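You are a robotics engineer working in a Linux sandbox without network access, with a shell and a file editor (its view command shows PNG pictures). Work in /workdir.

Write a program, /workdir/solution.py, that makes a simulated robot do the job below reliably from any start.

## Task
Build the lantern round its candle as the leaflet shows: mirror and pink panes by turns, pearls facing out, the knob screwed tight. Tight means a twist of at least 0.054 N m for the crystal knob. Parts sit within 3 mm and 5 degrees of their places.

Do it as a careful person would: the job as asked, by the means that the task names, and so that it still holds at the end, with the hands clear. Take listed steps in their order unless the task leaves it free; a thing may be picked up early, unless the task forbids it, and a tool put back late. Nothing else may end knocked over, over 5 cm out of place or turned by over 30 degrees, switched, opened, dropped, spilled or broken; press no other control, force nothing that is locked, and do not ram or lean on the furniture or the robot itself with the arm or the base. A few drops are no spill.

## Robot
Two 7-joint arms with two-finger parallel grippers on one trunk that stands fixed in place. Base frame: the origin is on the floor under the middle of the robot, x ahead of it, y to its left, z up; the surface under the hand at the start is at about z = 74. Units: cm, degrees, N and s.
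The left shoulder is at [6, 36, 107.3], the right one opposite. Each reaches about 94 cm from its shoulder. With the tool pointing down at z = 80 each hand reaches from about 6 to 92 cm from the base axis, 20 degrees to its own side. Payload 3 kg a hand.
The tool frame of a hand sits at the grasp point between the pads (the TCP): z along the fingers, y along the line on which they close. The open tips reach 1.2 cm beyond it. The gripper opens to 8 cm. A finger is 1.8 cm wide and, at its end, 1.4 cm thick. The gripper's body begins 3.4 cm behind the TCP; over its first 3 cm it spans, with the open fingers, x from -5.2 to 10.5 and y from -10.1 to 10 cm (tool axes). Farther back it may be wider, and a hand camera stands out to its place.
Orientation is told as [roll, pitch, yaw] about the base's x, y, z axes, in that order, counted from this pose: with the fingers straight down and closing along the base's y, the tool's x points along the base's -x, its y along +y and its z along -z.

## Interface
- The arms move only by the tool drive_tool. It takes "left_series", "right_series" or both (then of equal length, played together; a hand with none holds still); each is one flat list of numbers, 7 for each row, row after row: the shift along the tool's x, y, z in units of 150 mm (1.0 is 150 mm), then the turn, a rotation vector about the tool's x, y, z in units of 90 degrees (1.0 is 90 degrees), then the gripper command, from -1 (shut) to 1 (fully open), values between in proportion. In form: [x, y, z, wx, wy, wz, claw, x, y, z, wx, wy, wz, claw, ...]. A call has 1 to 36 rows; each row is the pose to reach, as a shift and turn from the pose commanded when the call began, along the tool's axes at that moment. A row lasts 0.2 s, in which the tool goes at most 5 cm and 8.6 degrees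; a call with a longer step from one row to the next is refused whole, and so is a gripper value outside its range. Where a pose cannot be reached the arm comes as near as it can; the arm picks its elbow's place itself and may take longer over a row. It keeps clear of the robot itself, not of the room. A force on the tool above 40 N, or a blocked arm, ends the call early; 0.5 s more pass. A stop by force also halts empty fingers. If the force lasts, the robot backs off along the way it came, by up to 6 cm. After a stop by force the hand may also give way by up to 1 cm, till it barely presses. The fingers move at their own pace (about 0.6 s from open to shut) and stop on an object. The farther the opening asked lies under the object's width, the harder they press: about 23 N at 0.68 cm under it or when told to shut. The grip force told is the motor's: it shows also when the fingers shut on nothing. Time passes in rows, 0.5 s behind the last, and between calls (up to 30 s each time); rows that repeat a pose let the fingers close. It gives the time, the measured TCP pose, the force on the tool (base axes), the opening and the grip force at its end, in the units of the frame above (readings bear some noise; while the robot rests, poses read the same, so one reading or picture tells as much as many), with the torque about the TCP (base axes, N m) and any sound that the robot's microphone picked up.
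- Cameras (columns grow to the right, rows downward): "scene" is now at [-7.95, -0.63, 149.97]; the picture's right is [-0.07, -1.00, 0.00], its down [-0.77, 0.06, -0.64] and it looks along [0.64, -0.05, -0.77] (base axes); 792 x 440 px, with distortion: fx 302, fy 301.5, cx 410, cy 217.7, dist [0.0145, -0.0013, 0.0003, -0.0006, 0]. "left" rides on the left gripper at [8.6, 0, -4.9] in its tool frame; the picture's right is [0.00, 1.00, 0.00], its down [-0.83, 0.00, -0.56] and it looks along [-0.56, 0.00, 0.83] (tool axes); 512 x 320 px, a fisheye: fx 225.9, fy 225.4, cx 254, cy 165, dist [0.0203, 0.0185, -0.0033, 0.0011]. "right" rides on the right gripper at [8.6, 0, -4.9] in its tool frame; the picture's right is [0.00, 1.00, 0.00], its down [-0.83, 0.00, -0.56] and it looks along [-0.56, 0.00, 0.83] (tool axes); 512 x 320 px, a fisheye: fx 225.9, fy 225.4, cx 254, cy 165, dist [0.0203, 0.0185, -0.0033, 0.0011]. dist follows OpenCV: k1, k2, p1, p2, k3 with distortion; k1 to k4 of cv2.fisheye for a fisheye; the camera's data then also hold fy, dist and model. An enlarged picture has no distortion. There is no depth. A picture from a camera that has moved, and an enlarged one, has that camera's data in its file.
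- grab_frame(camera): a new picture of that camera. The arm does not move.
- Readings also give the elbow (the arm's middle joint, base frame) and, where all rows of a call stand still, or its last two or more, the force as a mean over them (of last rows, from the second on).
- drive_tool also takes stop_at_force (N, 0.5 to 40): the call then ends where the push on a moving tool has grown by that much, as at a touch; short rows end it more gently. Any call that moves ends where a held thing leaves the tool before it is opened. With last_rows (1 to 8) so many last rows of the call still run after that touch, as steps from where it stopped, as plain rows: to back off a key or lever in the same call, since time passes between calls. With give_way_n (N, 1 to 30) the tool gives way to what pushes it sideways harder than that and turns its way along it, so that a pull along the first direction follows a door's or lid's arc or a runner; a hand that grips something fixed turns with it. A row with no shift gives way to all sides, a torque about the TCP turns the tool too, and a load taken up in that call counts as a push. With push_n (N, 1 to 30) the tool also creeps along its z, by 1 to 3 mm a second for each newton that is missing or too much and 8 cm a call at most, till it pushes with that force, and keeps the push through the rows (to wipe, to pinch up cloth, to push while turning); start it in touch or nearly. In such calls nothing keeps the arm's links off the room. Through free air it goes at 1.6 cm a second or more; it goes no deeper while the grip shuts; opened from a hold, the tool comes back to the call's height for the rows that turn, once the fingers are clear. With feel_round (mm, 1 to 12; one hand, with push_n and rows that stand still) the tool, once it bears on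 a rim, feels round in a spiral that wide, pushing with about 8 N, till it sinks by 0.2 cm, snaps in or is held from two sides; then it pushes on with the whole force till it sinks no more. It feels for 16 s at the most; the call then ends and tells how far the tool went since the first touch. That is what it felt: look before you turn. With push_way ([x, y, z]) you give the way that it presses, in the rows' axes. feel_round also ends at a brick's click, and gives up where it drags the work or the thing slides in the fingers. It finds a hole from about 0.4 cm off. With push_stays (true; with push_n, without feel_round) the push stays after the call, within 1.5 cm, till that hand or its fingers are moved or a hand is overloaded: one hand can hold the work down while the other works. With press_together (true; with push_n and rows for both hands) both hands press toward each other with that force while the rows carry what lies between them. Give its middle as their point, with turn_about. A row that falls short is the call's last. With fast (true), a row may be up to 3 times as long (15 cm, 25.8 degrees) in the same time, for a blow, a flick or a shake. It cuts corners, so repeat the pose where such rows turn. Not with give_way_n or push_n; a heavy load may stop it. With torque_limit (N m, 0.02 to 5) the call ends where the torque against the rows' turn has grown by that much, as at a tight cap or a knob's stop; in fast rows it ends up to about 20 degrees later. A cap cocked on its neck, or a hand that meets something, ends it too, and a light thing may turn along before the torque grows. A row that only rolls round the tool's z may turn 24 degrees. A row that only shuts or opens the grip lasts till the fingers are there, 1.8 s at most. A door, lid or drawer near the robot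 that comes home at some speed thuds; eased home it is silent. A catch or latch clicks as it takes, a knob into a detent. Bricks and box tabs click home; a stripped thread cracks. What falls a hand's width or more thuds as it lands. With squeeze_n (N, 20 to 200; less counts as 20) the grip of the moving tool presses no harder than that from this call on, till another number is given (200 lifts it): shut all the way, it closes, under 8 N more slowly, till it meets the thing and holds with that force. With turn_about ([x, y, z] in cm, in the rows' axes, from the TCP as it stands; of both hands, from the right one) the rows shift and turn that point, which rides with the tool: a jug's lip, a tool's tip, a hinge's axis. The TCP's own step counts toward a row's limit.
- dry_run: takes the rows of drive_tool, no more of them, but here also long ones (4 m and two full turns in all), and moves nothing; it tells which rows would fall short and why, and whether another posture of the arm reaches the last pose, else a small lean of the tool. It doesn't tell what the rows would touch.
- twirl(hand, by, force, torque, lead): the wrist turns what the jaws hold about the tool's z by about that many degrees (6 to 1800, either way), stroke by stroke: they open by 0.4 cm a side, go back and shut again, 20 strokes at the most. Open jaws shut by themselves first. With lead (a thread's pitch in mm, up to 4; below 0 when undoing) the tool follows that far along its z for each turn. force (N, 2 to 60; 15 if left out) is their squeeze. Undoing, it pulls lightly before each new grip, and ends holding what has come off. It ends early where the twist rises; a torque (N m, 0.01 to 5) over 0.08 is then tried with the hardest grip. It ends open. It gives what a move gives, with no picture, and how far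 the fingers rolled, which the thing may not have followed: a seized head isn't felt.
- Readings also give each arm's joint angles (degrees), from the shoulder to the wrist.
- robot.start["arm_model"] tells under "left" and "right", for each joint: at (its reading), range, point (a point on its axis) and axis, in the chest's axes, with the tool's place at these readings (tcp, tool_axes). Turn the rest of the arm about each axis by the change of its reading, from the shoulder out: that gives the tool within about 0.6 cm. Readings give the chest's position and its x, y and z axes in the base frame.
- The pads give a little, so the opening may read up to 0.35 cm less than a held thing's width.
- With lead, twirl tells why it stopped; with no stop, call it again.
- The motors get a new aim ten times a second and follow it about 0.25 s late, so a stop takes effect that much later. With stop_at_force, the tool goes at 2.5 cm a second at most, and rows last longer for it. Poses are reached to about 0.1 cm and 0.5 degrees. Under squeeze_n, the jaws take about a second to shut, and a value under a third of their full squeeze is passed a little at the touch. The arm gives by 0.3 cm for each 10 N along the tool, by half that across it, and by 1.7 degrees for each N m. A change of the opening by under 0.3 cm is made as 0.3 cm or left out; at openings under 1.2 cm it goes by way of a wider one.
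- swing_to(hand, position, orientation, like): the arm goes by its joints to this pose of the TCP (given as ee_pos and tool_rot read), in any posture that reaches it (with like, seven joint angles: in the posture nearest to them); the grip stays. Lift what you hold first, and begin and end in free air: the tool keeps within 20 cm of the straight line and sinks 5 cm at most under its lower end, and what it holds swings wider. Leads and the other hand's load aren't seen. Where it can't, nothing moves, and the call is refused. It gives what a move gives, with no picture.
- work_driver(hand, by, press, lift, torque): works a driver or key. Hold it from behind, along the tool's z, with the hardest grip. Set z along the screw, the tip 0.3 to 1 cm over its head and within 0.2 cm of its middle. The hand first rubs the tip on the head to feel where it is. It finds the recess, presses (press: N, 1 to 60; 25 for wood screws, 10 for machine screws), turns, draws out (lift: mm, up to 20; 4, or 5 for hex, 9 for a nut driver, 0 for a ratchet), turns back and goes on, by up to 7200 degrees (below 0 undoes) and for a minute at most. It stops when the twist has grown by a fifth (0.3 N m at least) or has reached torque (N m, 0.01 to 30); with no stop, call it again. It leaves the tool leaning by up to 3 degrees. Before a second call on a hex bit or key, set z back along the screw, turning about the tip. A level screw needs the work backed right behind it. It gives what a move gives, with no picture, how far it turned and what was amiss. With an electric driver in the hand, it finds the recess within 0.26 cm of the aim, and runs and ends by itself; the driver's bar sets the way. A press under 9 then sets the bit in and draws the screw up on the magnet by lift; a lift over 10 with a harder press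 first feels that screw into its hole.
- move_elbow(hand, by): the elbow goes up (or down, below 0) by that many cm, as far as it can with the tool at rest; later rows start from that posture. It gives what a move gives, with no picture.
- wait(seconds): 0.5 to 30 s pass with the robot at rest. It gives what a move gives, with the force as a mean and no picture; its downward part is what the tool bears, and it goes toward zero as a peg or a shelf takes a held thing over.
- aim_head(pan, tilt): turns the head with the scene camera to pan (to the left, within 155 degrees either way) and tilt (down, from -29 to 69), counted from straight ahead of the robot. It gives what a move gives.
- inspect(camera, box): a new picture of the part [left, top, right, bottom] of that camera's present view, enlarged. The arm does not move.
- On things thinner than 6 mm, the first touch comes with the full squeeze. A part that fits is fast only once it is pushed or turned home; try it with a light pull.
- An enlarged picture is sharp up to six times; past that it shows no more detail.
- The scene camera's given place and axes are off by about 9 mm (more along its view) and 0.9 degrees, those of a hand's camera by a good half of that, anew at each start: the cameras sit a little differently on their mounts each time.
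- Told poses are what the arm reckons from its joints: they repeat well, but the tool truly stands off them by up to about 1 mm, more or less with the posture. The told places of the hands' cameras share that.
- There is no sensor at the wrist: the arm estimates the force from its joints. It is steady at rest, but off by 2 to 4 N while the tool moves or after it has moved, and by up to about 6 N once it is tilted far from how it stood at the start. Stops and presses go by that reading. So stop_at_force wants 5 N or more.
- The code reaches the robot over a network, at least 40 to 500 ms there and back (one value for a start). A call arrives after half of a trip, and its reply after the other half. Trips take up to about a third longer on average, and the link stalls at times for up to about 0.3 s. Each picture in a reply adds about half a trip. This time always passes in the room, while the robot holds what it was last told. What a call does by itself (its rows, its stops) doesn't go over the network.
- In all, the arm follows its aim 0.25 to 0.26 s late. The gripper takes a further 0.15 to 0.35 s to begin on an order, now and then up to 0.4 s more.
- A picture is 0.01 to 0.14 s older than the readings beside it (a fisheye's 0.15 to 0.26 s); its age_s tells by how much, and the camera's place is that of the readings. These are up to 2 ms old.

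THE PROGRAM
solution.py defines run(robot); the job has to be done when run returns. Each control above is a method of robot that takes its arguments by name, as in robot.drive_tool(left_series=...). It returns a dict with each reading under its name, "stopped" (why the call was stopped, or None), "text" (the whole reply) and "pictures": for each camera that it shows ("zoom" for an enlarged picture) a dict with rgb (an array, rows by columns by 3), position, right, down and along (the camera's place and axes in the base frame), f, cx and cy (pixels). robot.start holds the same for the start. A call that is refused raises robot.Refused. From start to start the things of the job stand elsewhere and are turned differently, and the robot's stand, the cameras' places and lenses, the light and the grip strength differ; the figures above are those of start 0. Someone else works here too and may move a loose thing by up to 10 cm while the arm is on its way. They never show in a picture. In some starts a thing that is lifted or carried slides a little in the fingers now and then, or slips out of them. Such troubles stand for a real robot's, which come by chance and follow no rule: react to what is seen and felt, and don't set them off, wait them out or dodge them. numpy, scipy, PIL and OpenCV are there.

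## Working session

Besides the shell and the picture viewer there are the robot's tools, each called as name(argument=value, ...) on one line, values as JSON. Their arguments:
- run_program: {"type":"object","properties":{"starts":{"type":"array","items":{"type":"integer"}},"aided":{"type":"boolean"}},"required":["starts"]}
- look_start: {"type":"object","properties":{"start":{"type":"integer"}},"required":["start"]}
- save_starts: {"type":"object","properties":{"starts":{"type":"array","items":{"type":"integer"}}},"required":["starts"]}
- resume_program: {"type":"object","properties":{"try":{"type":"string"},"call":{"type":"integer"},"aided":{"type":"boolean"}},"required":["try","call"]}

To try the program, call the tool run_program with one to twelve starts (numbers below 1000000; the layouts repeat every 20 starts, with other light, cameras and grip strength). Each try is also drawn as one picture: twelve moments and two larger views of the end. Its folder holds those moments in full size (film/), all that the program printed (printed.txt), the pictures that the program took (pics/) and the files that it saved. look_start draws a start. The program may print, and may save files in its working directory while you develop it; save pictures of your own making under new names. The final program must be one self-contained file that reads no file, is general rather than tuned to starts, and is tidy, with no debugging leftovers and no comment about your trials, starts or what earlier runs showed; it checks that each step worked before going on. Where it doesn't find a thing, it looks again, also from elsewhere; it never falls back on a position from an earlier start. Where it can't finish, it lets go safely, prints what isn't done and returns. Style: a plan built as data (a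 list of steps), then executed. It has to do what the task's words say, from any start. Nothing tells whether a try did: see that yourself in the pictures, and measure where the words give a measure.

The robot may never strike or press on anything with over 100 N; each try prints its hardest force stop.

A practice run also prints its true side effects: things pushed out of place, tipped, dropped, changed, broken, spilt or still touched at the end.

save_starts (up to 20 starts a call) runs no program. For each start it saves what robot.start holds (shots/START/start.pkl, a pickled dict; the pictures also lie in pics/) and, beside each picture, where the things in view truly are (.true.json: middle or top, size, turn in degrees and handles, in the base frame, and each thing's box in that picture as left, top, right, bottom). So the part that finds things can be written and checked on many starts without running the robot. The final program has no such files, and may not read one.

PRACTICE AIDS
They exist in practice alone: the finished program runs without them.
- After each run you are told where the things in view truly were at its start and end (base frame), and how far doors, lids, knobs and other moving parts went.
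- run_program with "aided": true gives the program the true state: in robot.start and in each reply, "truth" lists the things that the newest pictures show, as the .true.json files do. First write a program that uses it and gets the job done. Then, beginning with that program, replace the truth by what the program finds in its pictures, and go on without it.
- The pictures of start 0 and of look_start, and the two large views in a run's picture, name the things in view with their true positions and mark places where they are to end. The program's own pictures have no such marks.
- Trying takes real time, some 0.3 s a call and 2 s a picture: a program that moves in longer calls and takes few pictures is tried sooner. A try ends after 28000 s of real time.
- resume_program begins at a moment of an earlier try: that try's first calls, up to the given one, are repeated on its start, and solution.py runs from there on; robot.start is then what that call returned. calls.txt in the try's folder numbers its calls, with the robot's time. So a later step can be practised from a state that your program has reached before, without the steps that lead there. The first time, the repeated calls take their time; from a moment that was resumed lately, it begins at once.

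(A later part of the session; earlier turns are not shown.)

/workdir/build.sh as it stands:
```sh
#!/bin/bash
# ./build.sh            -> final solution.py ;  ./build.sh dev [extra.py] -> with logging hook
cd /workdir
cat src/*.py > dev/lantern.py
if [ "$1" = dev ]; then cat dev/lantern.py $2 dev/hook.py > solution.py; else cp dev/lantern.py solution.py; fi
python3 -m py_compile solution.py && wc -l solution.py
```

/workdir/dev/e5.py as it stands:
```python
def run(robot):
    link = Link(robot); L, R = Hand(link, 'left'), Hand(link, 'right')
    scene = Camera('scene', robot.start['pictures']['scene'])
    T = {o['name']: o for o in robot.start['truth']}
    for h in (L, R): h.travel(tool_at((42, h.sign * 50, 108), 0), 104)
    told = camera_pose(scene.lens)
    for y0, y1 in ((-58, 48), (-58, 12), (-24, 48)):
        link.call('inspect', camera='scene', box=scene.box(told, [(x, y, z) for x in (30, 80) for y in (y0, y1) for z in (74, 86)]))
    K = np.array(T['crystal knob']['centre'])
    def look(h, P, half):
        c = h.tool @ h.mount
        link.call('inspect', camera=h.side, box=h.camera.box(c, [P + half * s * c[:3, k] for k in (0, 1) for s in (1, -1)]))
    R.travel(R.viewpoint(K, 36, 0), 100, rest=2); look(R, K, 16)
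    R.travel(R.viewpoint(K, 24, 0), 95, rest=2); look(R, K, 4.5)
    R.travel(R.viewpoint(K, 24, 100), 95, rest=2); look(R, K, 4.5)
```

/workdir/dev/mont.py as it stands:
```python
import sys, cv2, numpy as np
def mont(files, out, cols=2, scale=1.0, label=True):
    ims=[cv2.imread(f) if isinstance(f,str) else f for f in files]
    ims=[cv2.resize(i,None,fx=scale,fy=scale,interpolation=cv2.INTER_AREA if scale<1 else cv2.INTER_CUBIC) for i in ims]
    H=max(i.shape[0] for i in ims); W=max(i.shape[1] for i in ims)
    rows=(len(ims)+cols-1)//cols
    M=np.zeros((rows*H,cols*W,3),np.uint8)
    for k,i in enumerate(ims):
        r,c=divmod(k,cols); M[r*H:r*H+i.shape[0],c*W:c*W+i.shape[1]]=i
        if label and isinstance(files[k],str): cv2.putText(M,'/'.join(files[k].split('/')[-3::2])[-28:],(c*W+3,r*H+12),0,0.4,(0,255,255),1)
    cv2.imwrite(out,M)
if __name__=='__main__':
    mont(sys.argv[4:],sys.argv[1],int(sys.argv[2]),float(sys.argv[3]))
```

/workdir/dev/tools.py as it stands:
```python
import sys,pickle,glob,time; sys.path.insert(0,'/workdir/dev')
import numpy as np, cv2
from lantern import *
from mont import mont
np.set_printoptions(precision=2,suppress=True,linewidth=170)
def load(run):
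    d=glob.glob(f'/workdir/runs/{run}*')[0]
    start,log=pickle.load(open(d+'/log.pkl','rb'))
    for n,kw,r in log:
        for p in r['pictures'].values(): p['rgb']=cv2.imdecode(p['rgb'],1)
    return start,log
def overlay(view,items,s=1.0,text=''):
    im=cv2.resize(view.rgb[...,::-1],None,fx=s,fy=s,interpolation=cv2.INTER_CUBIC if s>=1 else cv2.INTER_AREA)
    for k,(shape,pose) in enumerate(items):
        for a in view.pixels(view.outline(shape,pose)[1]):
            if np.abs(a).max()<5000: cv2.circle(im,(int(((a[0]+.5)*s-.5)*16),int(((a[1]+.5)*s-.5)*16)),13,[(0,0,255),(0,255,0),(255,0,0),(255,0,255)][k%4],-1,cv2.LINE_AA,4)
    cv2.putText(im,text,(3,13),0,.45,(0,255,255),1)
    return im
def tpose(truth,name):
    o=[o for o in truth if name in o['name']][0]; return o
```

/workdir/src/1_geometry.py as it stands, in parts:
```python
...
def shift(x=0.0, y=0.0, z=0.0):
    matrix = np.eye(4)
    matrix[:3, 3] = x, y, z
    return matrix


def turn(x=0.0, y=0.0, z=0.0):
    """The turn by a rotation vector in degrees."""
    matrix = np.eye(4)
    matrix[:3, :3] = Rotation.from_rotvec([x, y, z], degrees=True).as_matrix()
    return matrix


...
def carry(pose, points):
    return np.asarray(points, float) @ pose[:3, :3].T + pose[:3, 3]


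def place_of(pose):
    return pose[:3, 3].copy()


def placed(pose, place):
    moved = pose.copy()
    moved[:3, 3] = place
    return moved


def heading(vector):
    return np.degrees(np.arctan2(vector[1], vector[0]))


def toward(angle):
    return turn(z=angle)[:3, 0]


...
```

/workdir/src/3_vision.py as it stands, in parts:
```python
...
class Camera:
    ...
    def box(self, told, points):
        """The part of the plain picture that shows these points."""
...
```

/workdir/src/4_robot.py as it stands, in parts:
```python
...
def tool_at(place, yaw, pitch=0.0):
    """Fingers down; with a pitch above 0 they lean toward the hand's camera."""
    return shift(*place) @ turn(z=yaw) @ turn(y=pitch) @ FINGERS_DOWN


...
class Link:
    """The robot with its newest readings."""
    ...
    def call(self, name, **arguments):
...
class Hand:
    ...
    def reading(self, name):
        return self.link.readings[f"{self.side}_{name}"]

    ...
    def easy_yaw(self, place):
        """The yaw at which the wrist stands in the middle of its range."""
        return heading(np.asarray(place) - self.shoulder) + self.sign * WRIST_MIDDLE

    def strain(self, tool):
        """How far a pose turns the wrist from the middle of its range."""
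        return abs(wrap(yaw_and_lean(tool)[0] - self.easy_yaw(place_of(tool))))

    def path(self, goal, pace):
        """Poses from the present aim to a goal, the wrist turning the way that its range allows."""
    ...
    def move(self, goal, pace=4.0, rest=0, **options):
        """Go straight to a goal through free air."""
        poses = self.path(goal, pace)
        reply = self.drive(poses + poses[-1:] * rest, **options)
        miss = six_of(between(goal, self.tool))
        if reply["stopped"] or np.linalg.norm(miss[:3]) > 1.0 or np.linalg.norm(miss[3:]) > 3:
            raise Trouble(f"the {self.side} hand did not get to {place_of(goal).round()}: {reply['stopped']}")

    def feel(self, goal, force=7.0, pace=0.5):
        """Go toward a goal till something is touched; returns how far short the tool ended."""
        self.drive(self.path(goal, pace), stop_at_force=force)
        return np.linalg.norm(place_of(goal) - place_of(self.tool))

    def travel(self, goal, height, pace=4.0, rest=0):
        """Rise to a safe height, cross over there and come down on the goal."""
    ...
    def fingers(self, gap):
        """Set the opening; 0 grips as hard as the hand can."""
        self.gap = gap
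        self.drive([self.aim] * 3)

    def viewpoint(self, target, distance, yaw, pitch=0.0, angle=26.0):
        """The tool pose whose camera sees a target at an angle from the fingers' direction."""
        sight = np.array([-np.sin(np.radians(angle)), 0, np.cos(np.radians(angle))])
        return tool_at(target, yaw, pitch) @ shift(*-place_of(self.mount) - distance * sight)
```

View /workdir/start0/pics/000_scene.png

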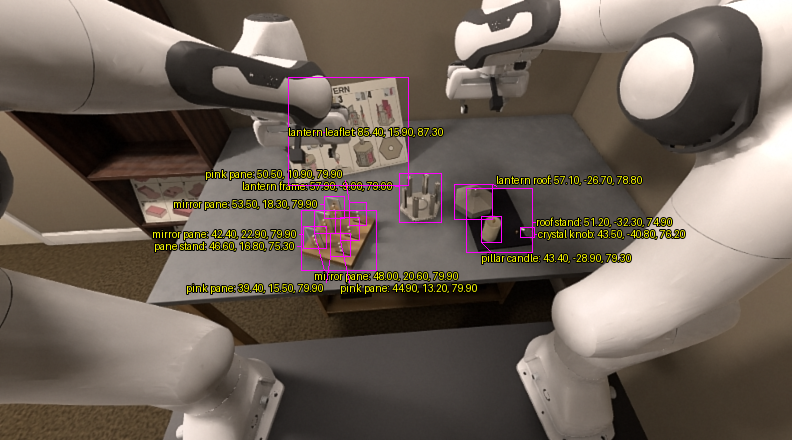

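```bash
cd /workdir && ./build.sh dev dev/e5.py >/dev/null; cat > /tmp/v.py <<'E'
import sys; sys.path.insert(0,'/workdir/dev')
from tools import *
a=[];b=[]
for s in (4,5,7,11,12,16):
    st,log=load(f'007_start{s}')
    P=[r['pictures']['zoom'] for n,kw,r in log if n=='inspect']
    print(s,[(p['rgb'].shape,round(p['f'])) for p in P])
    a.append(P[0]['rgb'][...,::-1]); b+= [p['rgb'][...,::-1] for p in P[3:]]
mont(a,'m.png',2,0.9); mont(b,'m2.png',6,0.55)
E
python3 /tmp/v.py
```

```text
4 [((441, 792, 3), 551), ((441, 792, 3), 814), ((441, 792, 3), 774), ((512, 512, 3), 517), ((512, 512, 3), 1301), ((512, 512, 3), 1335)]
5 [((441, 792, 3), 544), ((441, 792, 3), 817), ((441, 792, 3), 809), ((512, 512, 3), 517), ((512, 512, 3), 1318), ((512, 512, 3), 1316)]
7 [((441, 792, 3), 543), ((441, 792, 3), 758), ((441, 792, 3), 788), ((512, 512, 3), 520), ((512, 512, 3), 1316), ((512, 512, 3), 1316)]
11 [((441, 792, 3), 546), ((441, 792, 3), 738), ((441, 792, 3), 660), ((512, 512, 3), 517), ((512, 512, 3), 1301), ((512, 512, 3), 1318)]
12 [((441, 792, 3), 499), ((441, 792, 3), 617), ((441, 792, 3), 544), ((512, 512, 3), 517), ((512, 512, 3), 1316), ((512, 512, 3), 1320)]
16 [((441, 792, 3), 539), ((441, 792, 3), 821), ((441, 792, 3), 790), ((512, 512, 3), 520), ((512, 512, 3), 1316), ((512, 512, 3), 1318)]
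```

View /workdir/m.png

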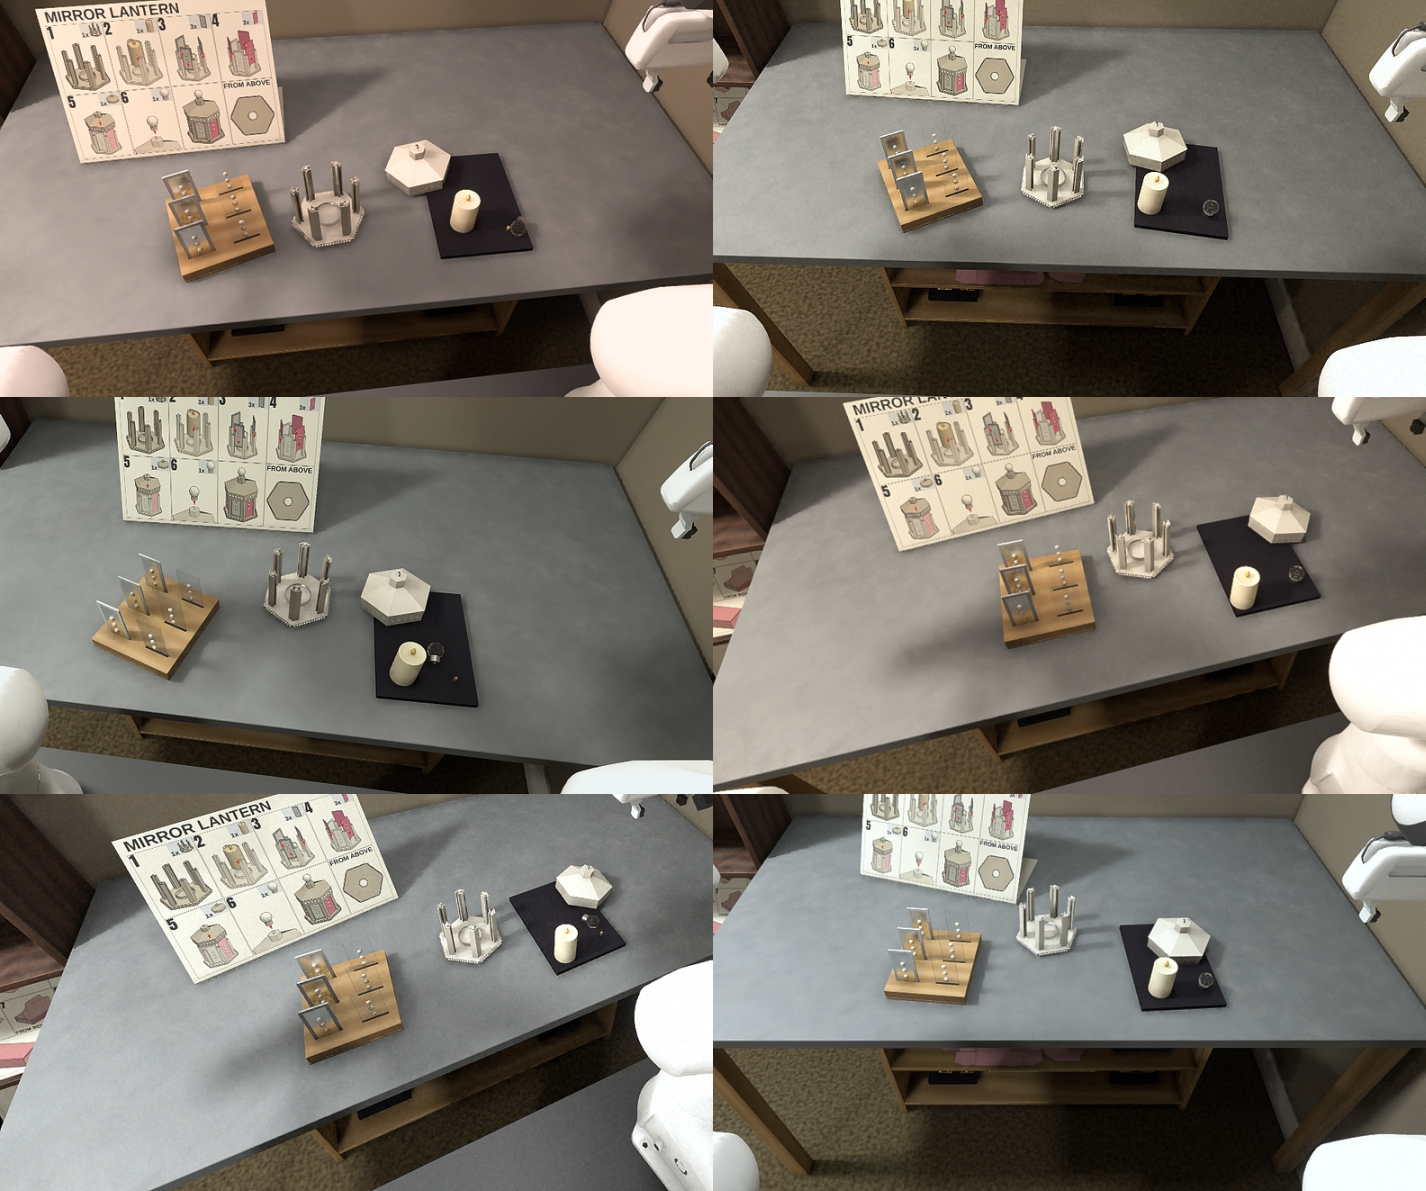

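View /workdir/m2.png

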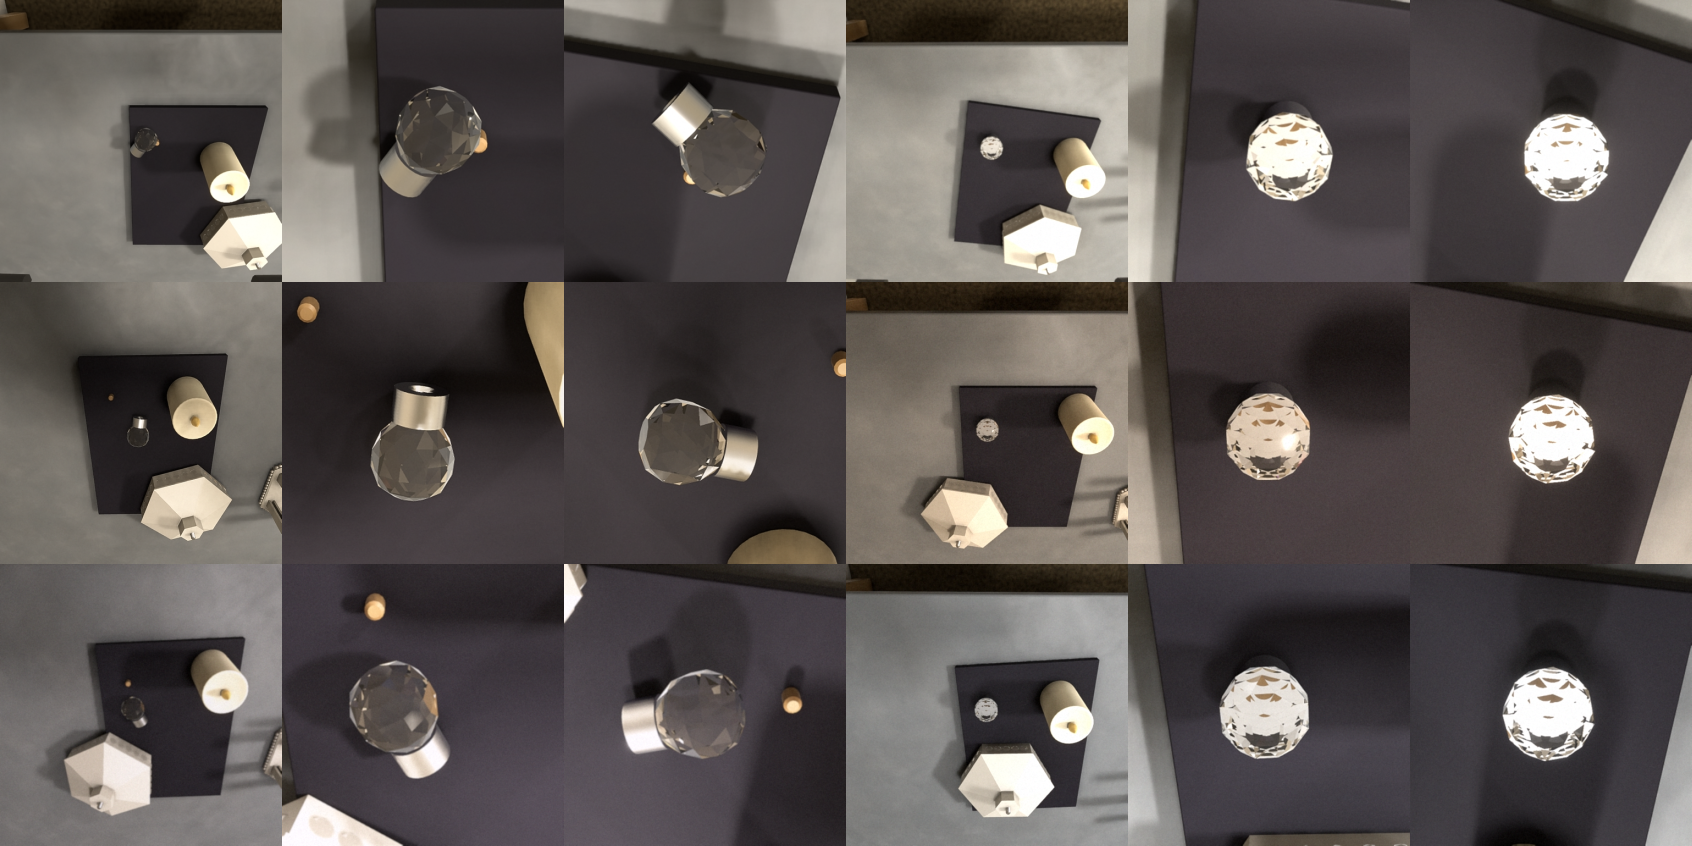

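```bash
cd /workdir && cat > /tmp/v.py <<'E'
import sys; sys.path.insert(0,'/workdir/dev')
from tools import *
st,log=load('007_start4')
for o in st['truth']: print(o)
print(log[-1][2].keys())
for o in log[-1][2]['truth']: print(o)
print(log[-1][2]['text'])
E
python3 /tmp/v.py; cat runs/007_start4/calls.txt | head; ls runs/007_start4
```

```text
{'name': 'lantern frame', 'centre': [48.7, 1.1, 79.0], 'size': [13.9, 12.0, 10.0], 'yaw': 96.0, 'tilt': 0, 'foot_top_z': [74.0, 84.0]}
{'name': 'pillar candle', 'centre': [44.3, -23.8, 79.3], 'size': [4.5, 4.5, 8.7], 'yaw': 17.0, 'tilt': 0, 'foot_top_z': [75.0, 83.7]}
{'name': 'mirror pane', 'centre': [52.9, 26.9, 79.9], 'size': [4.6, 0.7, 10.6], 'yaw': -72.0, 'tilt': 0, 'foot_top_z': [74.6, 85.2]}
{'name': 'pink pane', 'centre': [55.3, 19.2, 79.9], 'size': [4.6, 0.7, 10.6], 'yaw': -72.0, 'tilt': 0, 'foot_top_z': [74.6, 85.2]}
{'name': 'mirror pane', 'centre': [47.2, 25.1, 79.9], 'size': [4.6, 0.7, 10.6], 'yaw': -72.0, 'tilt': 0, 'foot_top_z': [74.6, 85.2]}
{'name': 'pink pane', 'centre': [49.6, 17.4, 79.9], 'size': [4.6, 0.7, 10.6], 'yaw': -72.0, 'tilt': 0, 'foot_top_z': [74.6, 85.2]}
{'name': 'mirror pane', 'centre': [41.5, 23.2, 79.9], 'size': [4.6, 0.7, 10.6], 'yaw': -72.0, 'tilt': 0, 'foot_top_z': [74.6, 85.2]}
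{'name': 'pink pane', 'centre': [43.9, 15.6, 79.9], 'size': [4.6, 0.7, 10.6], 'yaw': -72.0, 'tilt': 0, 'foot_top_z': [74.6, 85.2]}
{'name': 'lantern roof', 'centre': [58.3, -17.4, 78.5], 'size': [13.6, 11.8, 7.7], 'yaw': 35.0, 'tilt': 7, 'foot_top_z': [73.6, 83.4]}
{'name': 'crystal knob', 'centre': [41.6, -33.7, 76.2], 'size': [2.7, 2.8, 3.7], 'yaw': -33.0, 'tilt': 80, 'foot_top_z': [74.6, 77.9]}
{'name': 'roof stand', 'centre': [49.5, -27.0, 74.9], 'size': [17.0, 24.0, 1.8], 'yaw': -90.0, 'tilt': 0, 'foot_top_z': [74.0, 75.8]}
{'name': 'pane stand', 'centre': [48.6, 21.3, 75.3], 'size': [16.0, 18.0, 2.6], 'yaw': -72.0, 'tilt': 0, 'foot_top_z': [74.0, 76.6]}
{'name': 'lantern leaflet', 'centre': [78.6, 30.7, 87.3], 'size': [42.0, 19.3, 26.5], 'yaw': -88.0, 'tilt': 0, 'foot_top_z': [74.0, 100.5]}
dict_keys(['stopped', 'text', '5.91 times; it has an f, cx and cy of its own', 'truth', 'pictures'])
{'name': 'lantern frame', 'centre': [48.7, 1.1, 79.0], 'size': [13.9, 12.0, 10.0], 'yaw': 96.0, 'tilt': 0, 'foot_top_z': [74.0, 84.0]}
{'name': 'pillar candle', 'centre': [44.3, -23.8, 79.3], 'size': [4.5, 4.5, 8.7], 'yaw': 17.0, 'tilt': 0, 'foot_top_z': [75.0, 83.7]}
{'name': 'mirror pane', 'centre': [52.9, 26.9, 79.9], 'size': [4.6, 0.7, 10.6], 'yaw': -72.0, 'tilt': 0, 'foot_top_z': [74.6, 85.2]}
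{'name': 'pink pane', 'centre': [55.3, 19.2, 79.9], 'size': [4.6, 0.7, 10.6], 'yaw': -72.0, 'tilt': 0, 'foot_top_z': [74.6, 85.2]}
{'name': 'mirror pane', 'centre': [47.2, 25.1, 79.9], 'size': [4.6, 0.7, 10.6], 'yaw': -72.0, 'tilt': 0, 'foot_top_z': [74.6, 85.2]}
{'name': 'pink pane', 'centre': [49.6, 17.4, 79.9], 'size': [4.6, 0.7, 10.6], 'yaw': -72.0, 'tilt': 0, 'foot_top_z': [74.6, 85.2]}
{'name': 'mirror pane', 'centre': [41.5, 23.2, 79.9], 'size': [4.6, 0.7, 10.6], 'yaw': -72.0, 'tilt': 0, 'foot_top_z': [74.6, 85.2]}
{'name': 'pink pane', 'centre': [43.9, 15.6, 79.9], 'size': [4.6, 0.7, 10.6], 'yaw': -72.0, 'tilt': 0, 'foot_top_z': [74.6, 85.2]}
{'name': 'lantern roof', 'centre': [58.3, -17.4, 78.5], 'size': [13.6, 11.8, 7.7], 'yaw': 35.0, 'tilt': 7, 'foot_top_z': [73.6, 83.4]}
{'name': 'crystal knob', 'centre': [41.6, -33.7, 76.2], 'size': [2.7, 2.8, 3.7], 'yaw': -33.0, 'tilt': 80, 'foot_top_z': [74.6, 77.9]}
{'name': 'roof stand', 'centre': [49.5, -27.0, 74.9], 'size': [17.0, 24.0, 1.8], 'yaw': -90.0, 'tilt': 0, 'foot_top_z': [74.0, 75.8]}
{'name': 'pane stand', 'centre': [48.6, 21.3, 75.3], 'size': [16.0, 18.0, 2.6], 'yaw': -72.0, 'tilt': 0, 'foot_top_z': [74.0, 76.6]}
5.91 times; it has an f, cx and cy of its own
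1 1.9 s drive_tool
2 4.4 s drive_tool
3 4.6 s inspect
4 5.0 s inspect
5 5.3 s inspect
6 7.6 s drive_tool
7 7.9 s inspect
8 9.4 s drive_tool
9 10.8 s drive_tool
10 11.0 s inspect
calls.txt
film
film.png
log.pkl
pics
printed.txt
solution.py
```

```bash
cd /workdir && cat > dev/e6.py <<'E'


def run(robot):
    link = Link(robot); L, R = Hand(link, 'left'), Hand(link, 'right')
    T = {o['name']: o for o in robot.start['truth']}
    def look(h, P, half):
        c = h.tool @ h.mount
        r = link.call('inspect', camera=h.side, box=h.camera.box(c, [np.array(P) + half * s * c[:3, k] for k in (0, 1) for s in (1, -1)]))
        return r
    def state(h, tag):
        print(tag, 't', link.readings['time_s'], 'pos', place_of(h.tool), 'F', h.reading('contact_force'), 'M', h.reading('moment'), 'open', h.opening, 'grip', h.reading('finger_force'))
    def best(h, place, yaws):
        return min(yaws, key=lambda y: h.strain(tool_at(place, y)))
    def park(h): h.travel(tool_at((42, h.sign * 45, 106), 0), 102)
    def observe(h, P):
        # observer: from own side, camera looks 30 deg below level
        bearing = heading(np.array(P) - np.array([P[0] - 8, P[1] + h.sign * 30, 0]))
        h.travel(h.viewpoint(P, 38, bearing + 180, 0, 58), 102, rest=2)
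    F = shift(*T['lantern frame']['centre'][:2], 74) @ turn(z=T['lantern frame']['yaw']); fy = T['lantern frame']['yaw']
    S = shift(*T['pane stand']['centre'][:2], 74) @ turn(z=T['pane stand']['yaw']); sy = T['pane stand']['yaw']
    park(L)
    observe(L, place_of(F) + 10 * Z)
    C = np.array([*T['pillar candle']['centre'][:2], 75 + 7.15 - 0.7])
    yaw = best(R, place_of(F), [fy + 60 * k for k in range(6)])
    R.gap = 6.5
    R.travel(tool_at(C + 4 * Z, yaw), 98)
    print('short', R.feel(tool_at(C, yaw))); R.fingers(0); state(R, 'candle gripped')
    P = np.array([*place_of(F)[:2], 75 + 7.15 - 0.7])
    R.travel(tool_at(P + 10 * Z, yaw), 96, rest=2); look(L, place_of(F) + 10 * Z, 12)
    print('short', R.feel(tool_at(P - 0.5 * Z, yaw))); state(R, 'candle down'); look(L, place_of(F) + 8 * Z, 12)
    R.fingers(6.0); R.move(tool_at(P + 14 * Z, yaw)); look(L, place_of(F) + 6 * Z, 10)
    park(L); park(R)
    observe(R, place_of(F) + 10 * Z)
    slots = [(x, y) for x in (-4, 4) for y in (-6, 0, 6)]
    for n, (slot, k) in enumerate(zip(slots, (0, 2, 4, 1, 3, 5))):
        phi = fy + 30 + 60 * k
        G = carry(S, (*slot, 11.2 - 1.0)); P = place_of(F) + 4.8 * toward(phi) + (11.6 - 1.0) * Z
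        flip = min((0, 180), key=lambda f: max(L.strain(tool_at(G, sy + f)), L.strain(tool_at(P, phi + 90 + f))))
        L.gap = 2.5
        L.travel(tool_at(G + 3.5 * Z, sy + flip), 98)
        print('short', L.feel(tool_at(G, sy + flip))); L.fingers(0); state(L, f'pane {n} gripped')
        L.move(tool_at(G + 3 * Z, sy + flip), 1.5)
        L.travel(tool_at(P + 10 * Z, phi + 90 + flip), 98, rest=2); look(R, P + 2 * Z, 10); state(L, 'hover')
        print('short', L.feel(tool_at(P - 0.5 * Z, phi + 90 + flip))); state(L, 'pane down')
        L.fingers(1.4); L.move(tool_at(P + 12 * Z, phi + 90 + flip)); look(R, place_of(F) + 6 * Z, 10)
    park(R); park(L); observe(L, place_of(F) + 12 * Z)
    o = T['lantern roof']; G = np.array([*o['centre'][:2], 75 + 6.35])
    ry = best(R, G, [o['yaw'] + 60 * k for k in range(6)])
    R.gap = 5
    R.travel(tool_at(G + 4 * Z, ry), 98); print('short', R.feel(tool_at(G, ry))); R.fingers(0); state(R, 'roof gripped')
    P = place_of(F) + (10 + 6.35) * Z
    R.travel(tool_at(P + 3.5 * Z, yaw), 98, rest=2); look(L, place_of(F) + 13 * Z, 10)
    print('short', R.feel(tool_at(P - 3 * Z, yaw))); state(R, 'roof down'); look(L, place_of(F) + 13 * Z, 10)
    top = place_of(R.tool)[2] + 1.35
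    R.fingers(5); R.move(tool_at(P + 8 * Z, yaw)); look(L, place_of(F) + 13 * Z, 10)
    G = np.array([*T['crystal knob']['centre'][:2], 75 + 2.35])
    ky = R.easy_yaw(G)
    R.travel(tool_at(G + 4 * Z, ky), 98); print('short', R.feel(tool_at(G, ky))); R.fingers(0); state(R, 'knob gripped')
    P = np.array([*place_of(F)[:2], top + 2.35]); ky = R.easy_yaw(P)
    R.travel(tool_at(P + 1 * Z, ky), 98, rest=2); look(L, P - 1.5 * Z, 4)
    print('short', R.feel(tool_at(P - 1.5 * Z, ky), 5, 0.2)); state(R, 'knob down'); look(L, P - 1.5 * Z, 4)
    for k in range(3):
        r = link.call('twirl', hand='right', by=1200, force=15, torque=0.07, lead=1.0); R.aim = R.tool; state(R, 'twirl'); look(L, P - 1.5 * Z, 4)
        print(r['text'][-600:])
    R.gap = 5; R.move(placed(R.tool, P + 10 * Z)); look(L, P - 1.5 * Z, 4); look(L, place_of(F) + 9 * Z, 12)
E
./build.sh dev dev/e6.py
```

```text
701 solution.py
```

run_program(starts=[9], aided=true)

```text
start 9: the program ran to its end; ended at 7 s after 3 calls; force stops 0; side effects: none; picture: runs/008_start9/film.png
truly, at the start (base frame, cm): lantern frame middle [58.0, 1.8, 79.0], turned -33.0 degrees; pillar candle middle [51.4, -26.8, 79.3], turned 152.0 degrees; mirror pane middle [62.9, 28.7, 79.9], turned -83.0 degrees; pink pane middle [63.8, 20.8, 79.9], turned -83.0 degrees; mirror pane middle [56.9, 28.0, 79.9], turned -83.0 degrees; pink pane middle [57.9, 20.1, 79.9], turned -83.0 degrees; mirror pane middle [51.0, 27.3, 79.9], turned -83.0 degrees; pink pane middle [51.9, 19.4, 79.9], turned -83.0 degrees; lantern roof middle [65.8, -27.4, 78.8], turned -27.0 degrees; crystal knob middle [52.9, -33.4, 76.8], turned -81.0 degrees; pane stand middle [57.6, 24.1, 75.3], turned -83.0 degrees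; roof stand middle [59.5, -27.3, 74.9], turned -81.0 degrees
truly, at the end (base frame, cm): lantern frame middle [58.0, 1.8, 79.0], turned -33.0 degrees; pillar candle middle [51.4, -26.8, 79.3], turned 152.0 degrees; mirror pane middle [62.9, 28.7, 79.9], turned -83.0 degrees; pink pane middle [63.8, 20.8, 79.9], turned -83.0 degrees; mirror pane middle [56.9, 28.0, 79.9], turned -83.0 degrees; pink pane middle [57.9, 20.1, 79.9], turned -83.0 degrees; mirror pane middle [51.0, 27.3, 79.9], turned -83.0 degrees; pink pane middle [51.9, 19.4, 79.9], turned -83.0 degrees; lantern roof middle [65.8, -27.4, 78.8], turned -27.0 degrees; crystal knob middle [52.9, -33.4, 76.8], turned -81.0 degrees; pane stand middle [57.6, 24.1, 75.3], turned -83.0 degrees; roof stand middle [59.5, -27.3, 74.9], turned -81.0 degrees
   [3] drive_tool: left hand out of reach, approached as far as the arm can: row 2 (row 2: the arm would meet the other arm; short by 1.0 cm and 3.0 degrees)
Traceback (most recent call last):
  File "solution.py", line 697, in run
    _run(PROXY)
    ~~~~^^^^^^^
  File "solution.py", line 625, in run
    observe(L, place_of(F) + 10 * Z)
    ~~~~~~~^^^^^^^^^^^^^^^^^^^^^^^^^
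  File "solution.py", line 621, in observe
    h.travel(h.viewpoint(P, 38, bearing + 180, 0, 58), 102, rest=2)
    ~~~~~~~~^^^^^^^^^^^^^^^^^^^^^^^^^^^^^^^^^^^^^^^^^^^^^^^^^^^^^^^
  File "solution.py", line 590, in travel
    self.move(placed(goal, [*there[:2], height]), pace)
    ~~~~~~~~~^^^^^^^^^^^^^^^^^^^^^^^^^^^^^^^^^^^^^^^^^^
  File "solution.py", line 577, in move
    raise Trouble(f"the {self.side} hand did not get to {place_of(goal).round()}: {reply['stopped']}")
<run_path>.Trouble: the left hand did not get to [ 64. -21. 102.]: None
```

```bash
cd /workdir && sed -i 's/h.viewpoint(P, 38, bearing + 180, 0, 58)/h.viewpoint(P, 38, bearing, -15, 45)/' dev/e6.py && ./build.sh dev dev/e6.py
```

```text
701 solution.py
```

run_program(starts=[9], aided=true)

```text
start 9: the program ran to its end; ended at 427 s after 143 calls; force stops 0; side effects: none; picture: runs/009_start9/film.png
truly, at the start (base frame, cm): lantern frame middle [58.0, 1.8, 79.0], turned -33.0 degrees; pillar candle middle [51.4, -26.8, 79.3], turned 152.0 degrees; mirror pane middle [62.9, 28.7, 79.9], turned -83.0 degrees; pink pane middle [63.8, 20.8, 79.9], turned -83.0 degrees; mirror pane middle [56.9, 28.0, 79.9], turned -83.0 degrees; pink pane middle [57.9, 20.1, 79.9], turned -83.0 degrees; mirror pane middle [51.0, 27.3, 79.9], turned -83.0 degrees; pink pane middle [51.9, 19.4, 79.9], turned -83.0 degrees; lantern roof middle [65.8, -27.4, 78.8], turned -27.0 degrees; crystal knob middle [52.9, -33.4, 76.8], turned -81.0 degrees; pane stand middle [57.6, 24.1, 75.3], turned -83.0 degrees; roof stand middle [59.5, -27.3, 74.9], turned -81.0 degrees
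truly, at the end (base frame, cm): lantern frame middle [57.9, 1.8, 79.0], turned -38.0 degrees; pillar candle middle [57.8, 1.8, 79.5], turned 148.0 degrees; mirror pane middle [54.8, -2.1, 80.5], turned -38.0 degrees; pink pane middle [59.8, -2.8, 80.5], turned 22.0 degrees; mirror pane middle [56.1, 6.5, 80.5], turned -158.0 degrees; pink pane middle [52.9, 2.5, 80.5], turned -98.0 degrees; mirror pane middle [62.9, 1.1, 80.5], turned 82.0 degrees; pink pane middle [61.0, 5.8, 80.5], turned 142.0 degrees; lantern roof middle [57.9, 1.8, 87.0], turned 23.0 degrees; crystal knob middle [57.9, 1.8, 91.9], turned -45.0 degrees; pane stand middle [57.5, 24.1, 75.3], turned -83.0 degrees; roof stand middle [59.5, -27.3, 74.9], turned -81.0 degrees
655045753069459
knob down t 242.2 pos [57.94  1.89 92.89] F [-2.9, -1.3, 1.4] M [0.14, 0.14, 0.24] open 2.6 grip 37.0
   [135] twirl: fingers rolled: 751.0 | strokes: 9
twirl t 312.6 pos [57.93  1.9  92.66] F [-0.4, 0.0, 0.7] M [0.0, -0.05, 0.06] open 4.12 grip 0.1
finger_force: 0.1
left_joint angles: [27.2, -12.5, -16.2, 141.6, 14.5, 44.6, -73.7]
left_elbow: [7.91, 37.59, 139.9]
right_ee_pos: [57.93, 1.9, 92.66]
right_tool_rot: [-0.5, -0.9, 52.4]
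right_contact_force: [-0.4, 0.0, 0.7]
right_mean force: [-0.42, -0.1, 0.64]
right_moment: [0.0, -0.05, 0.06]
right_opening: 4.12
right_finger_force: 0.1
right_joint angles: [21.7, 26.0, 15.8, 106.2, -9.5, 48.0, -10.2]
right_elbow: [24.7, -26.21, 132.2]
chest position: [-0.01, 0.0, 107.3]
chest axes: [[1.0, 0.0, 0.0], [0.0, 1.0, 0.0], [0.0, 0.0, 1.0]]
head pan, tilt: [-1.2, 47.0]
fingers rolled: 751.0
strokes: 9
   [137] twirl: fingers rolled: 1020.0 | strokes: 7
twirl t 378.1 pos [57.68  1.67 92.77] F [-0.8, 0.2, 0.5] M [-0.04, -0.1, -0.02] open 4.1 grip 0.1
ger_force: 0.0
left_joint angles: [27.2, -12.5, -16.2, 141.6, 14.5, 44.6, -73.7]
left_elbow: [7.91, 37.59, 139.9]
right_ee_pos: [57.68, 1.67, 92.77]
right_tool_rot: [-0.1, 0.2, -68.2]
right_contact_force: [-0.8, 0.2, 0.5]
right_mean force: [-0.6, 0.29, 0.62]
right_moment: [-0.04, -0.1, -0.02]
right_opening: 4.1
right_finger_force: 0.1
right_joint angles: [38.5, 25.0, -2.7, 106.1, 1.8, 49.0, 103.0]
right_elbow: [22.51, -23.41, 132.49]
chest position: [-0.01, 0.0, 107.3]
chest axes: [[1.0, 0.0, 0.0], [0.0, 1.0, 0.0], [0.0, 0.0, 1.0]]
head pan, tilt: [-1.2, 47.0]
fingers rolled: 1020.0
strokes: 7
   [139] stopped: the twist at the wrist rose to the torque asked for
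   [139] twirl: fingers rolled: 364.0 | strokes: 5 | stopped: the twist at the wrist rose to the torque asked for
twirl t 424.6 pos [57.9   1.73 92.76] F [-0.3, -1.0, 0.6] M [0.08, 0.06, 0.04] open 4.1 grip 0.1
, 14.5, 44.6, -73.7]
left_elbow: [7.91, 37.59, 139.9]
right_ee_pos: [57.9, 1.73, 92.76]
right_tool_rot: [0.5, -0.2, 79.6]
right_contact_force: [-0.3, -1.0, 0.6]
right_mean force: [-0.31, -1.07, 0.69]
right_moment: [0.08, 0.06, 0.04]
right_opening: 4.1
right_finger_force: 0.1
right_joint angles: [16.8, 26.9, 21.0, 105.3, -11.6, 50.1, -36.4]
right_elbow: [25.39, -26.99, 132.0]
chest position: [-0.01, 0.0, 107.3]
chest axes: [[1.0, 0.0, 0.0], [0.0, 1.0, 0.0], [0.0, 0.0, 1.0]]
head pan, tilt: [-1.2, 47.0]
fingers rolled: 364.0
strokes: 5
stopped: the twist at the wrist rose to the torque asked for
```

```bash
cd /workdir && grep -v -E '^(left_|right_|chest|head|finger|ger_|, )' runs/009_start9/printed.txt | cut -c1-220
```

```text
short 0.06480740698407722
candle gripped t 15.8 pos [ 51.43 -26.75  81.44] F [-0.4, -0.1, 1.0] M [0.03, 0.0, 0.07] open 4.42 grip 37.3
   [12] stopped: stopped in row 21 (right hand): the force on the tool changed by as much as was asked; the commanded pose now lies on the row's line, as far along as the tool got
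short 0.6901449123191424
candle down t 26.4 pos [57.99  1.81 81.64] F [-0.7, 0.0, 0.8] M [-0.03, -0.01, 0.03] open 4.42 grip 36.8
short 0.03725999593424843
pane 0 gripped t 51.2 pos [51.14 27.34 84.2 ] F [0.6, 1.1, 0.8] M [0.01, 0.02, 0.09] open 0.25 grip 36.7
hover t 61.0 pos [62.8   1.61 94.57] F [-0.3, 0.7, 0.7] M [-0.03, -0.03, -0.08] open 0.25 grip 36.7
   [33] stopped: stopped in row 21 (left hand): the force on the tool changed by as much as was asked; the commanded pose now lies on the row's line, as far along as the tool got
short 0.6833435324248475
pane down t 66.2 pos [62.86  1.56 84.78] F [-0.4, 0.9, 2.1] M [-0.08, -0.07, 0.03] open 0.25 grip 36.9
short 0.15111729107861982
pane 1 gripped t 79.7 pos [57.   28.15 84.22] F [-0.8, 0.4, 1.6] M [0.12, -0.28, 0.01] open 0.25 grip 36.7
hover t 85.7 pos [55.74  6.09 94.61] F [-1.0, 0.4, 0.3] M [0.21, -0.14, 0.09] open 0.25 grip 37.3
   [47] stopped: stopped in row 21 (left hand): the force on the tool changed by as much as was asked; the commanded pose now lies on the row's line, as far along as the tool got
short 0.704417230957276
pane down t 91.0 pos [55.85  6.15 84.8 ] F [3.3, 0.4, 1.0] M [0.07, 0.03, -0.1] open 0.25 grip 37.0
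short 0.08974794565851586
pane 2 gripped t 103.2 pos [62.97 28.83 84.2 ] F [-0.4, 0.2, 1.5] M [0.02, -0.02, -0.06] open 0.25 grip 37.0
hover t 109.4 pos [55.26 -2.22 94.64] F [-0.2, 0.3, 0.6] M [0.18, 0.03, -0.15] open 0.25 grip 37.6
   [61] stopped: stopped in row 21 (left hand): the force on the tool changed by as much as was asked; the commanded pose now lies on the row's line, as far along as the tool got
short 0.6809613726694901
pane down t 114.7 pos [55.35 -2.22 84.78] F [0.1, 0.1, 1.7] M [0.17, -0.12, -0.04] open 0.25 grip 36.9
short 0.054615062531880226
pane 3 gripped t 128.0 pos [52.1  19.38 84.25] F [-0.6, 1.0, -0.1] M [0.03, 0.02, -0.06] open 0.25 grip 37.0
hover t 135.6 pos [60.59  5.74 94.6 ] F [-2.9, 0.5, 0.4] M [0.02, -0.2, -0.05] open 0.25 grip 37.4
   [75] stopped: stopped in row 21 (left hand): the force on the tool changed by as much as was asked; the commanded pose now lies on the row's line, as far along as the tool got
short 0.730154114874498
pane down t 140.9 pos [60.61  5.84 84.83] F [0.8, 2.5, 0.0] M [-0.08, -0.06, 0.03] open 0.25 grip 37.0
short 0.0942566541216082
pane 4 gripped t 154.6 pos [58.02 20.08 84.19] F [-0.6, 0.9, 0.5] M [-0.08, -0.11, -0.05] open 0.25 grip 36.6
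hover t 159.9 pos [53.2   1.91 94.56] F [-0.3, 2.5, 0.8] M [-0.09, 0.08, 0.04] open 0.25 grip 37.5
   [89] stopped: stopped in row 21 (left hand): the force on the tool changed by as much as was asked; the commanded pose now lies on the row's line, as far along as the tool got
short 0.6937949097495049
pane down t 165.1 pos [53.22  1.98 84.79] F [-1.5, 0.8, 1.9] M [0.01, -0.09, 0.07] open 0.25 grip 37.2
short 0.08432976319919398
pane 5 gripped t 176.6 pos [63.99 20.83 84.14] F [-1.0, 0.2, -0.3] M [0.04, 0.02, -0.01] open 0.25 grip 36.5
hover t 183.8 pos [60.14 -2.46 94.61] F [0.0, 0.2, -0.6] M [0.04, -0.01, -0.06] open 0.25 grip 37.4
   [103] stopped: stopped in row 21 (left hand): the force on the tool changed by as much as was asked; the commanded pose now lies on the row's line, as far along as the tool got
short 0.6209813110375103
pane down t 189.0 pos [60.19 -2.51 84.72] F [-1.2, 1.6, 1.2] M [-0.06, -0.1, -0.1] open 0.25 grip 37.1
short 0.1599999999999966
roof gripped t 212.0 pos [ 65.66 -27.41  81.39] F [-1.6, 0.0, 0.5] M [-0.02, -0.17, 0.06] open 2.75 grip 36.7
   [120] stopped: stopped in row 10 (right hand): the force on the tool changed by as much as was asked; the commanded pose now lies on the row's line, as far along as the tool got
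short 2.2802850698980612
roof down t 220.6 pos [57.97  1.78 89.63] F [-0.1, -1.1, 1.0] M [0.07, 0.0, 0.22] open 2.75 grip 37.0
short 0.19209372712298237
knob gripped t 232.2 pos [ 52.87 -33.26  77.24] F [0.1, -0.9, 1.8] M [0.1, 0.03, 0.23] open 2.6 grip 36.8
   [133] stopped: stopped in row 9 (right hand): the force on the tool changed by as much as was asked; the commanded pose now lies on the row's line, as far along as the tool got
short 1.0655045753069459
knob down t 242.2 pos [57.94  1.89 92.89] F [-2.9, -1.3, 1.4] M [0.14, 0.14, 0.24] open 2.6 grip 37.0
   [135] twirl: fingers rolled: 751.0 | strokes: 9
twirl t 312.6 pos [57.93  1.9  92.66] F [-0.4, 0.0, 0.7] M [0.0, -0.05, 0.06] open 4.12 grip 0.1
strokes: 9
   [137] twirl: fingers rolled: 1020.0 | strokes: 7
twirl t 378.1 pos [57.68  1.67 92.77] F [-0.8, 0.2, 0.5] M [-0.04, -0.1, -0.02] open 4.1 grip 0.1
strokes: 7
   [139] stopped: the twist at the wrist rose to the torque asked for
   [139] twirl: fingers rolled: 364.0 | strokes: 5 | stopped: the twist at the wrist rose to the torque asked for
twirl t 424.6 pos [57.9   1.73 92.76] F [-0.3, -1.0, 0.6] M [0.08, 0.06, 0.04] open 4.1 grip 0.1
strokes: 5
stopped: the twist at the wrist rose to the torque asked for
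```

View /workdir/runs/009_start9/film.png

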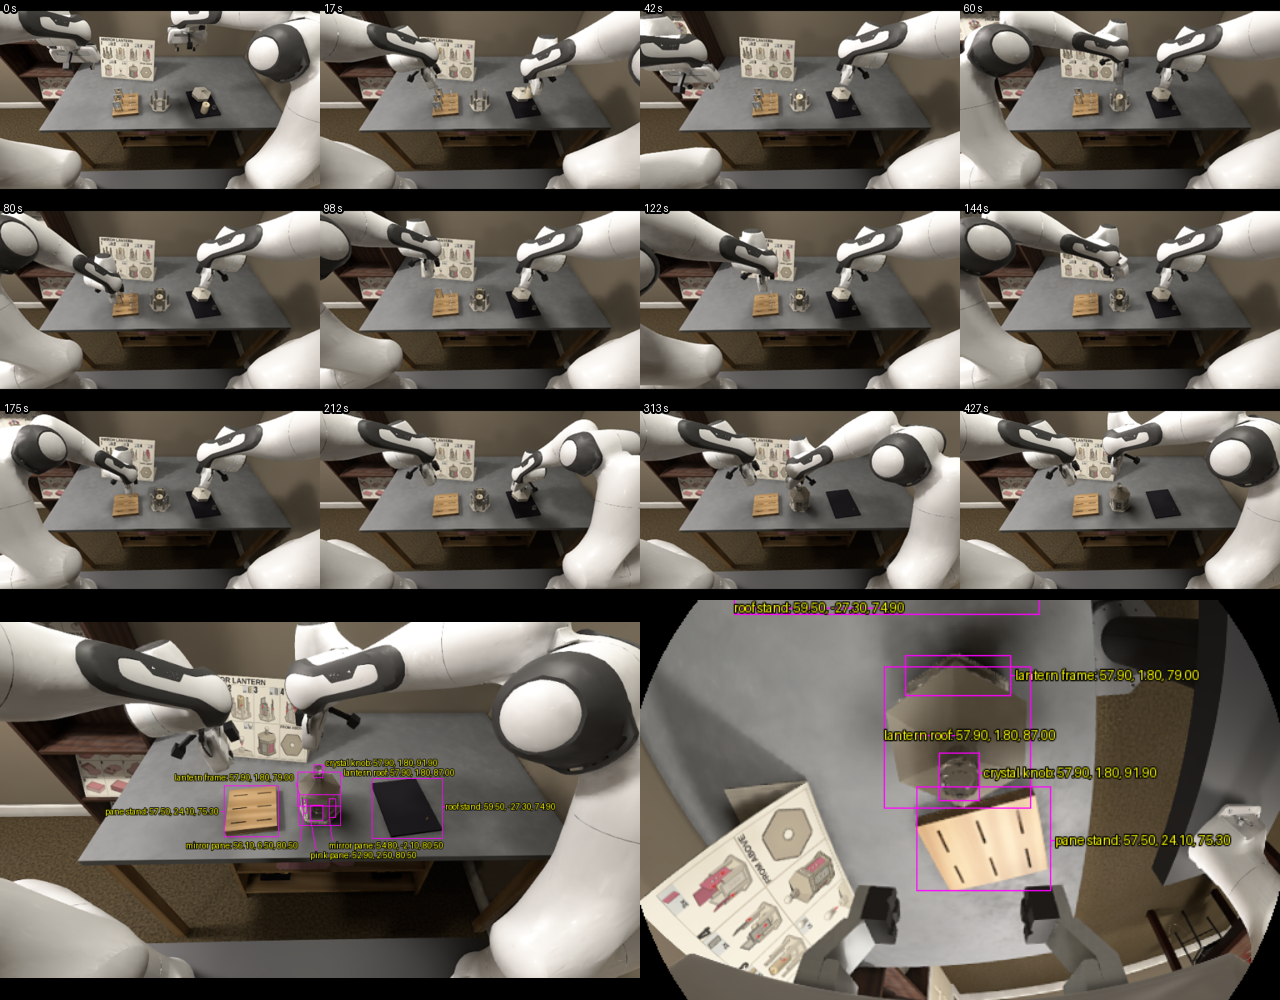

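```bash
cd /workdir && cat > /tmp/v.py <<'E'
import sys; sys.path.insert(0,'/workdir/dev')
from tools import *
st,log=load('009_start9')
P=[r['pictures']['zoom']['rgb'][...,::-1] for n,kw,r in log if n=='inspect']
print(len(P))
mont(P[:3]+P[3:5]+P[9:11]+P[14:15],'m.png',4,0.8); mont(P[15:],'m2.png',4,0.8)
E
python3 /tmp/v.py
```

```text
25
```

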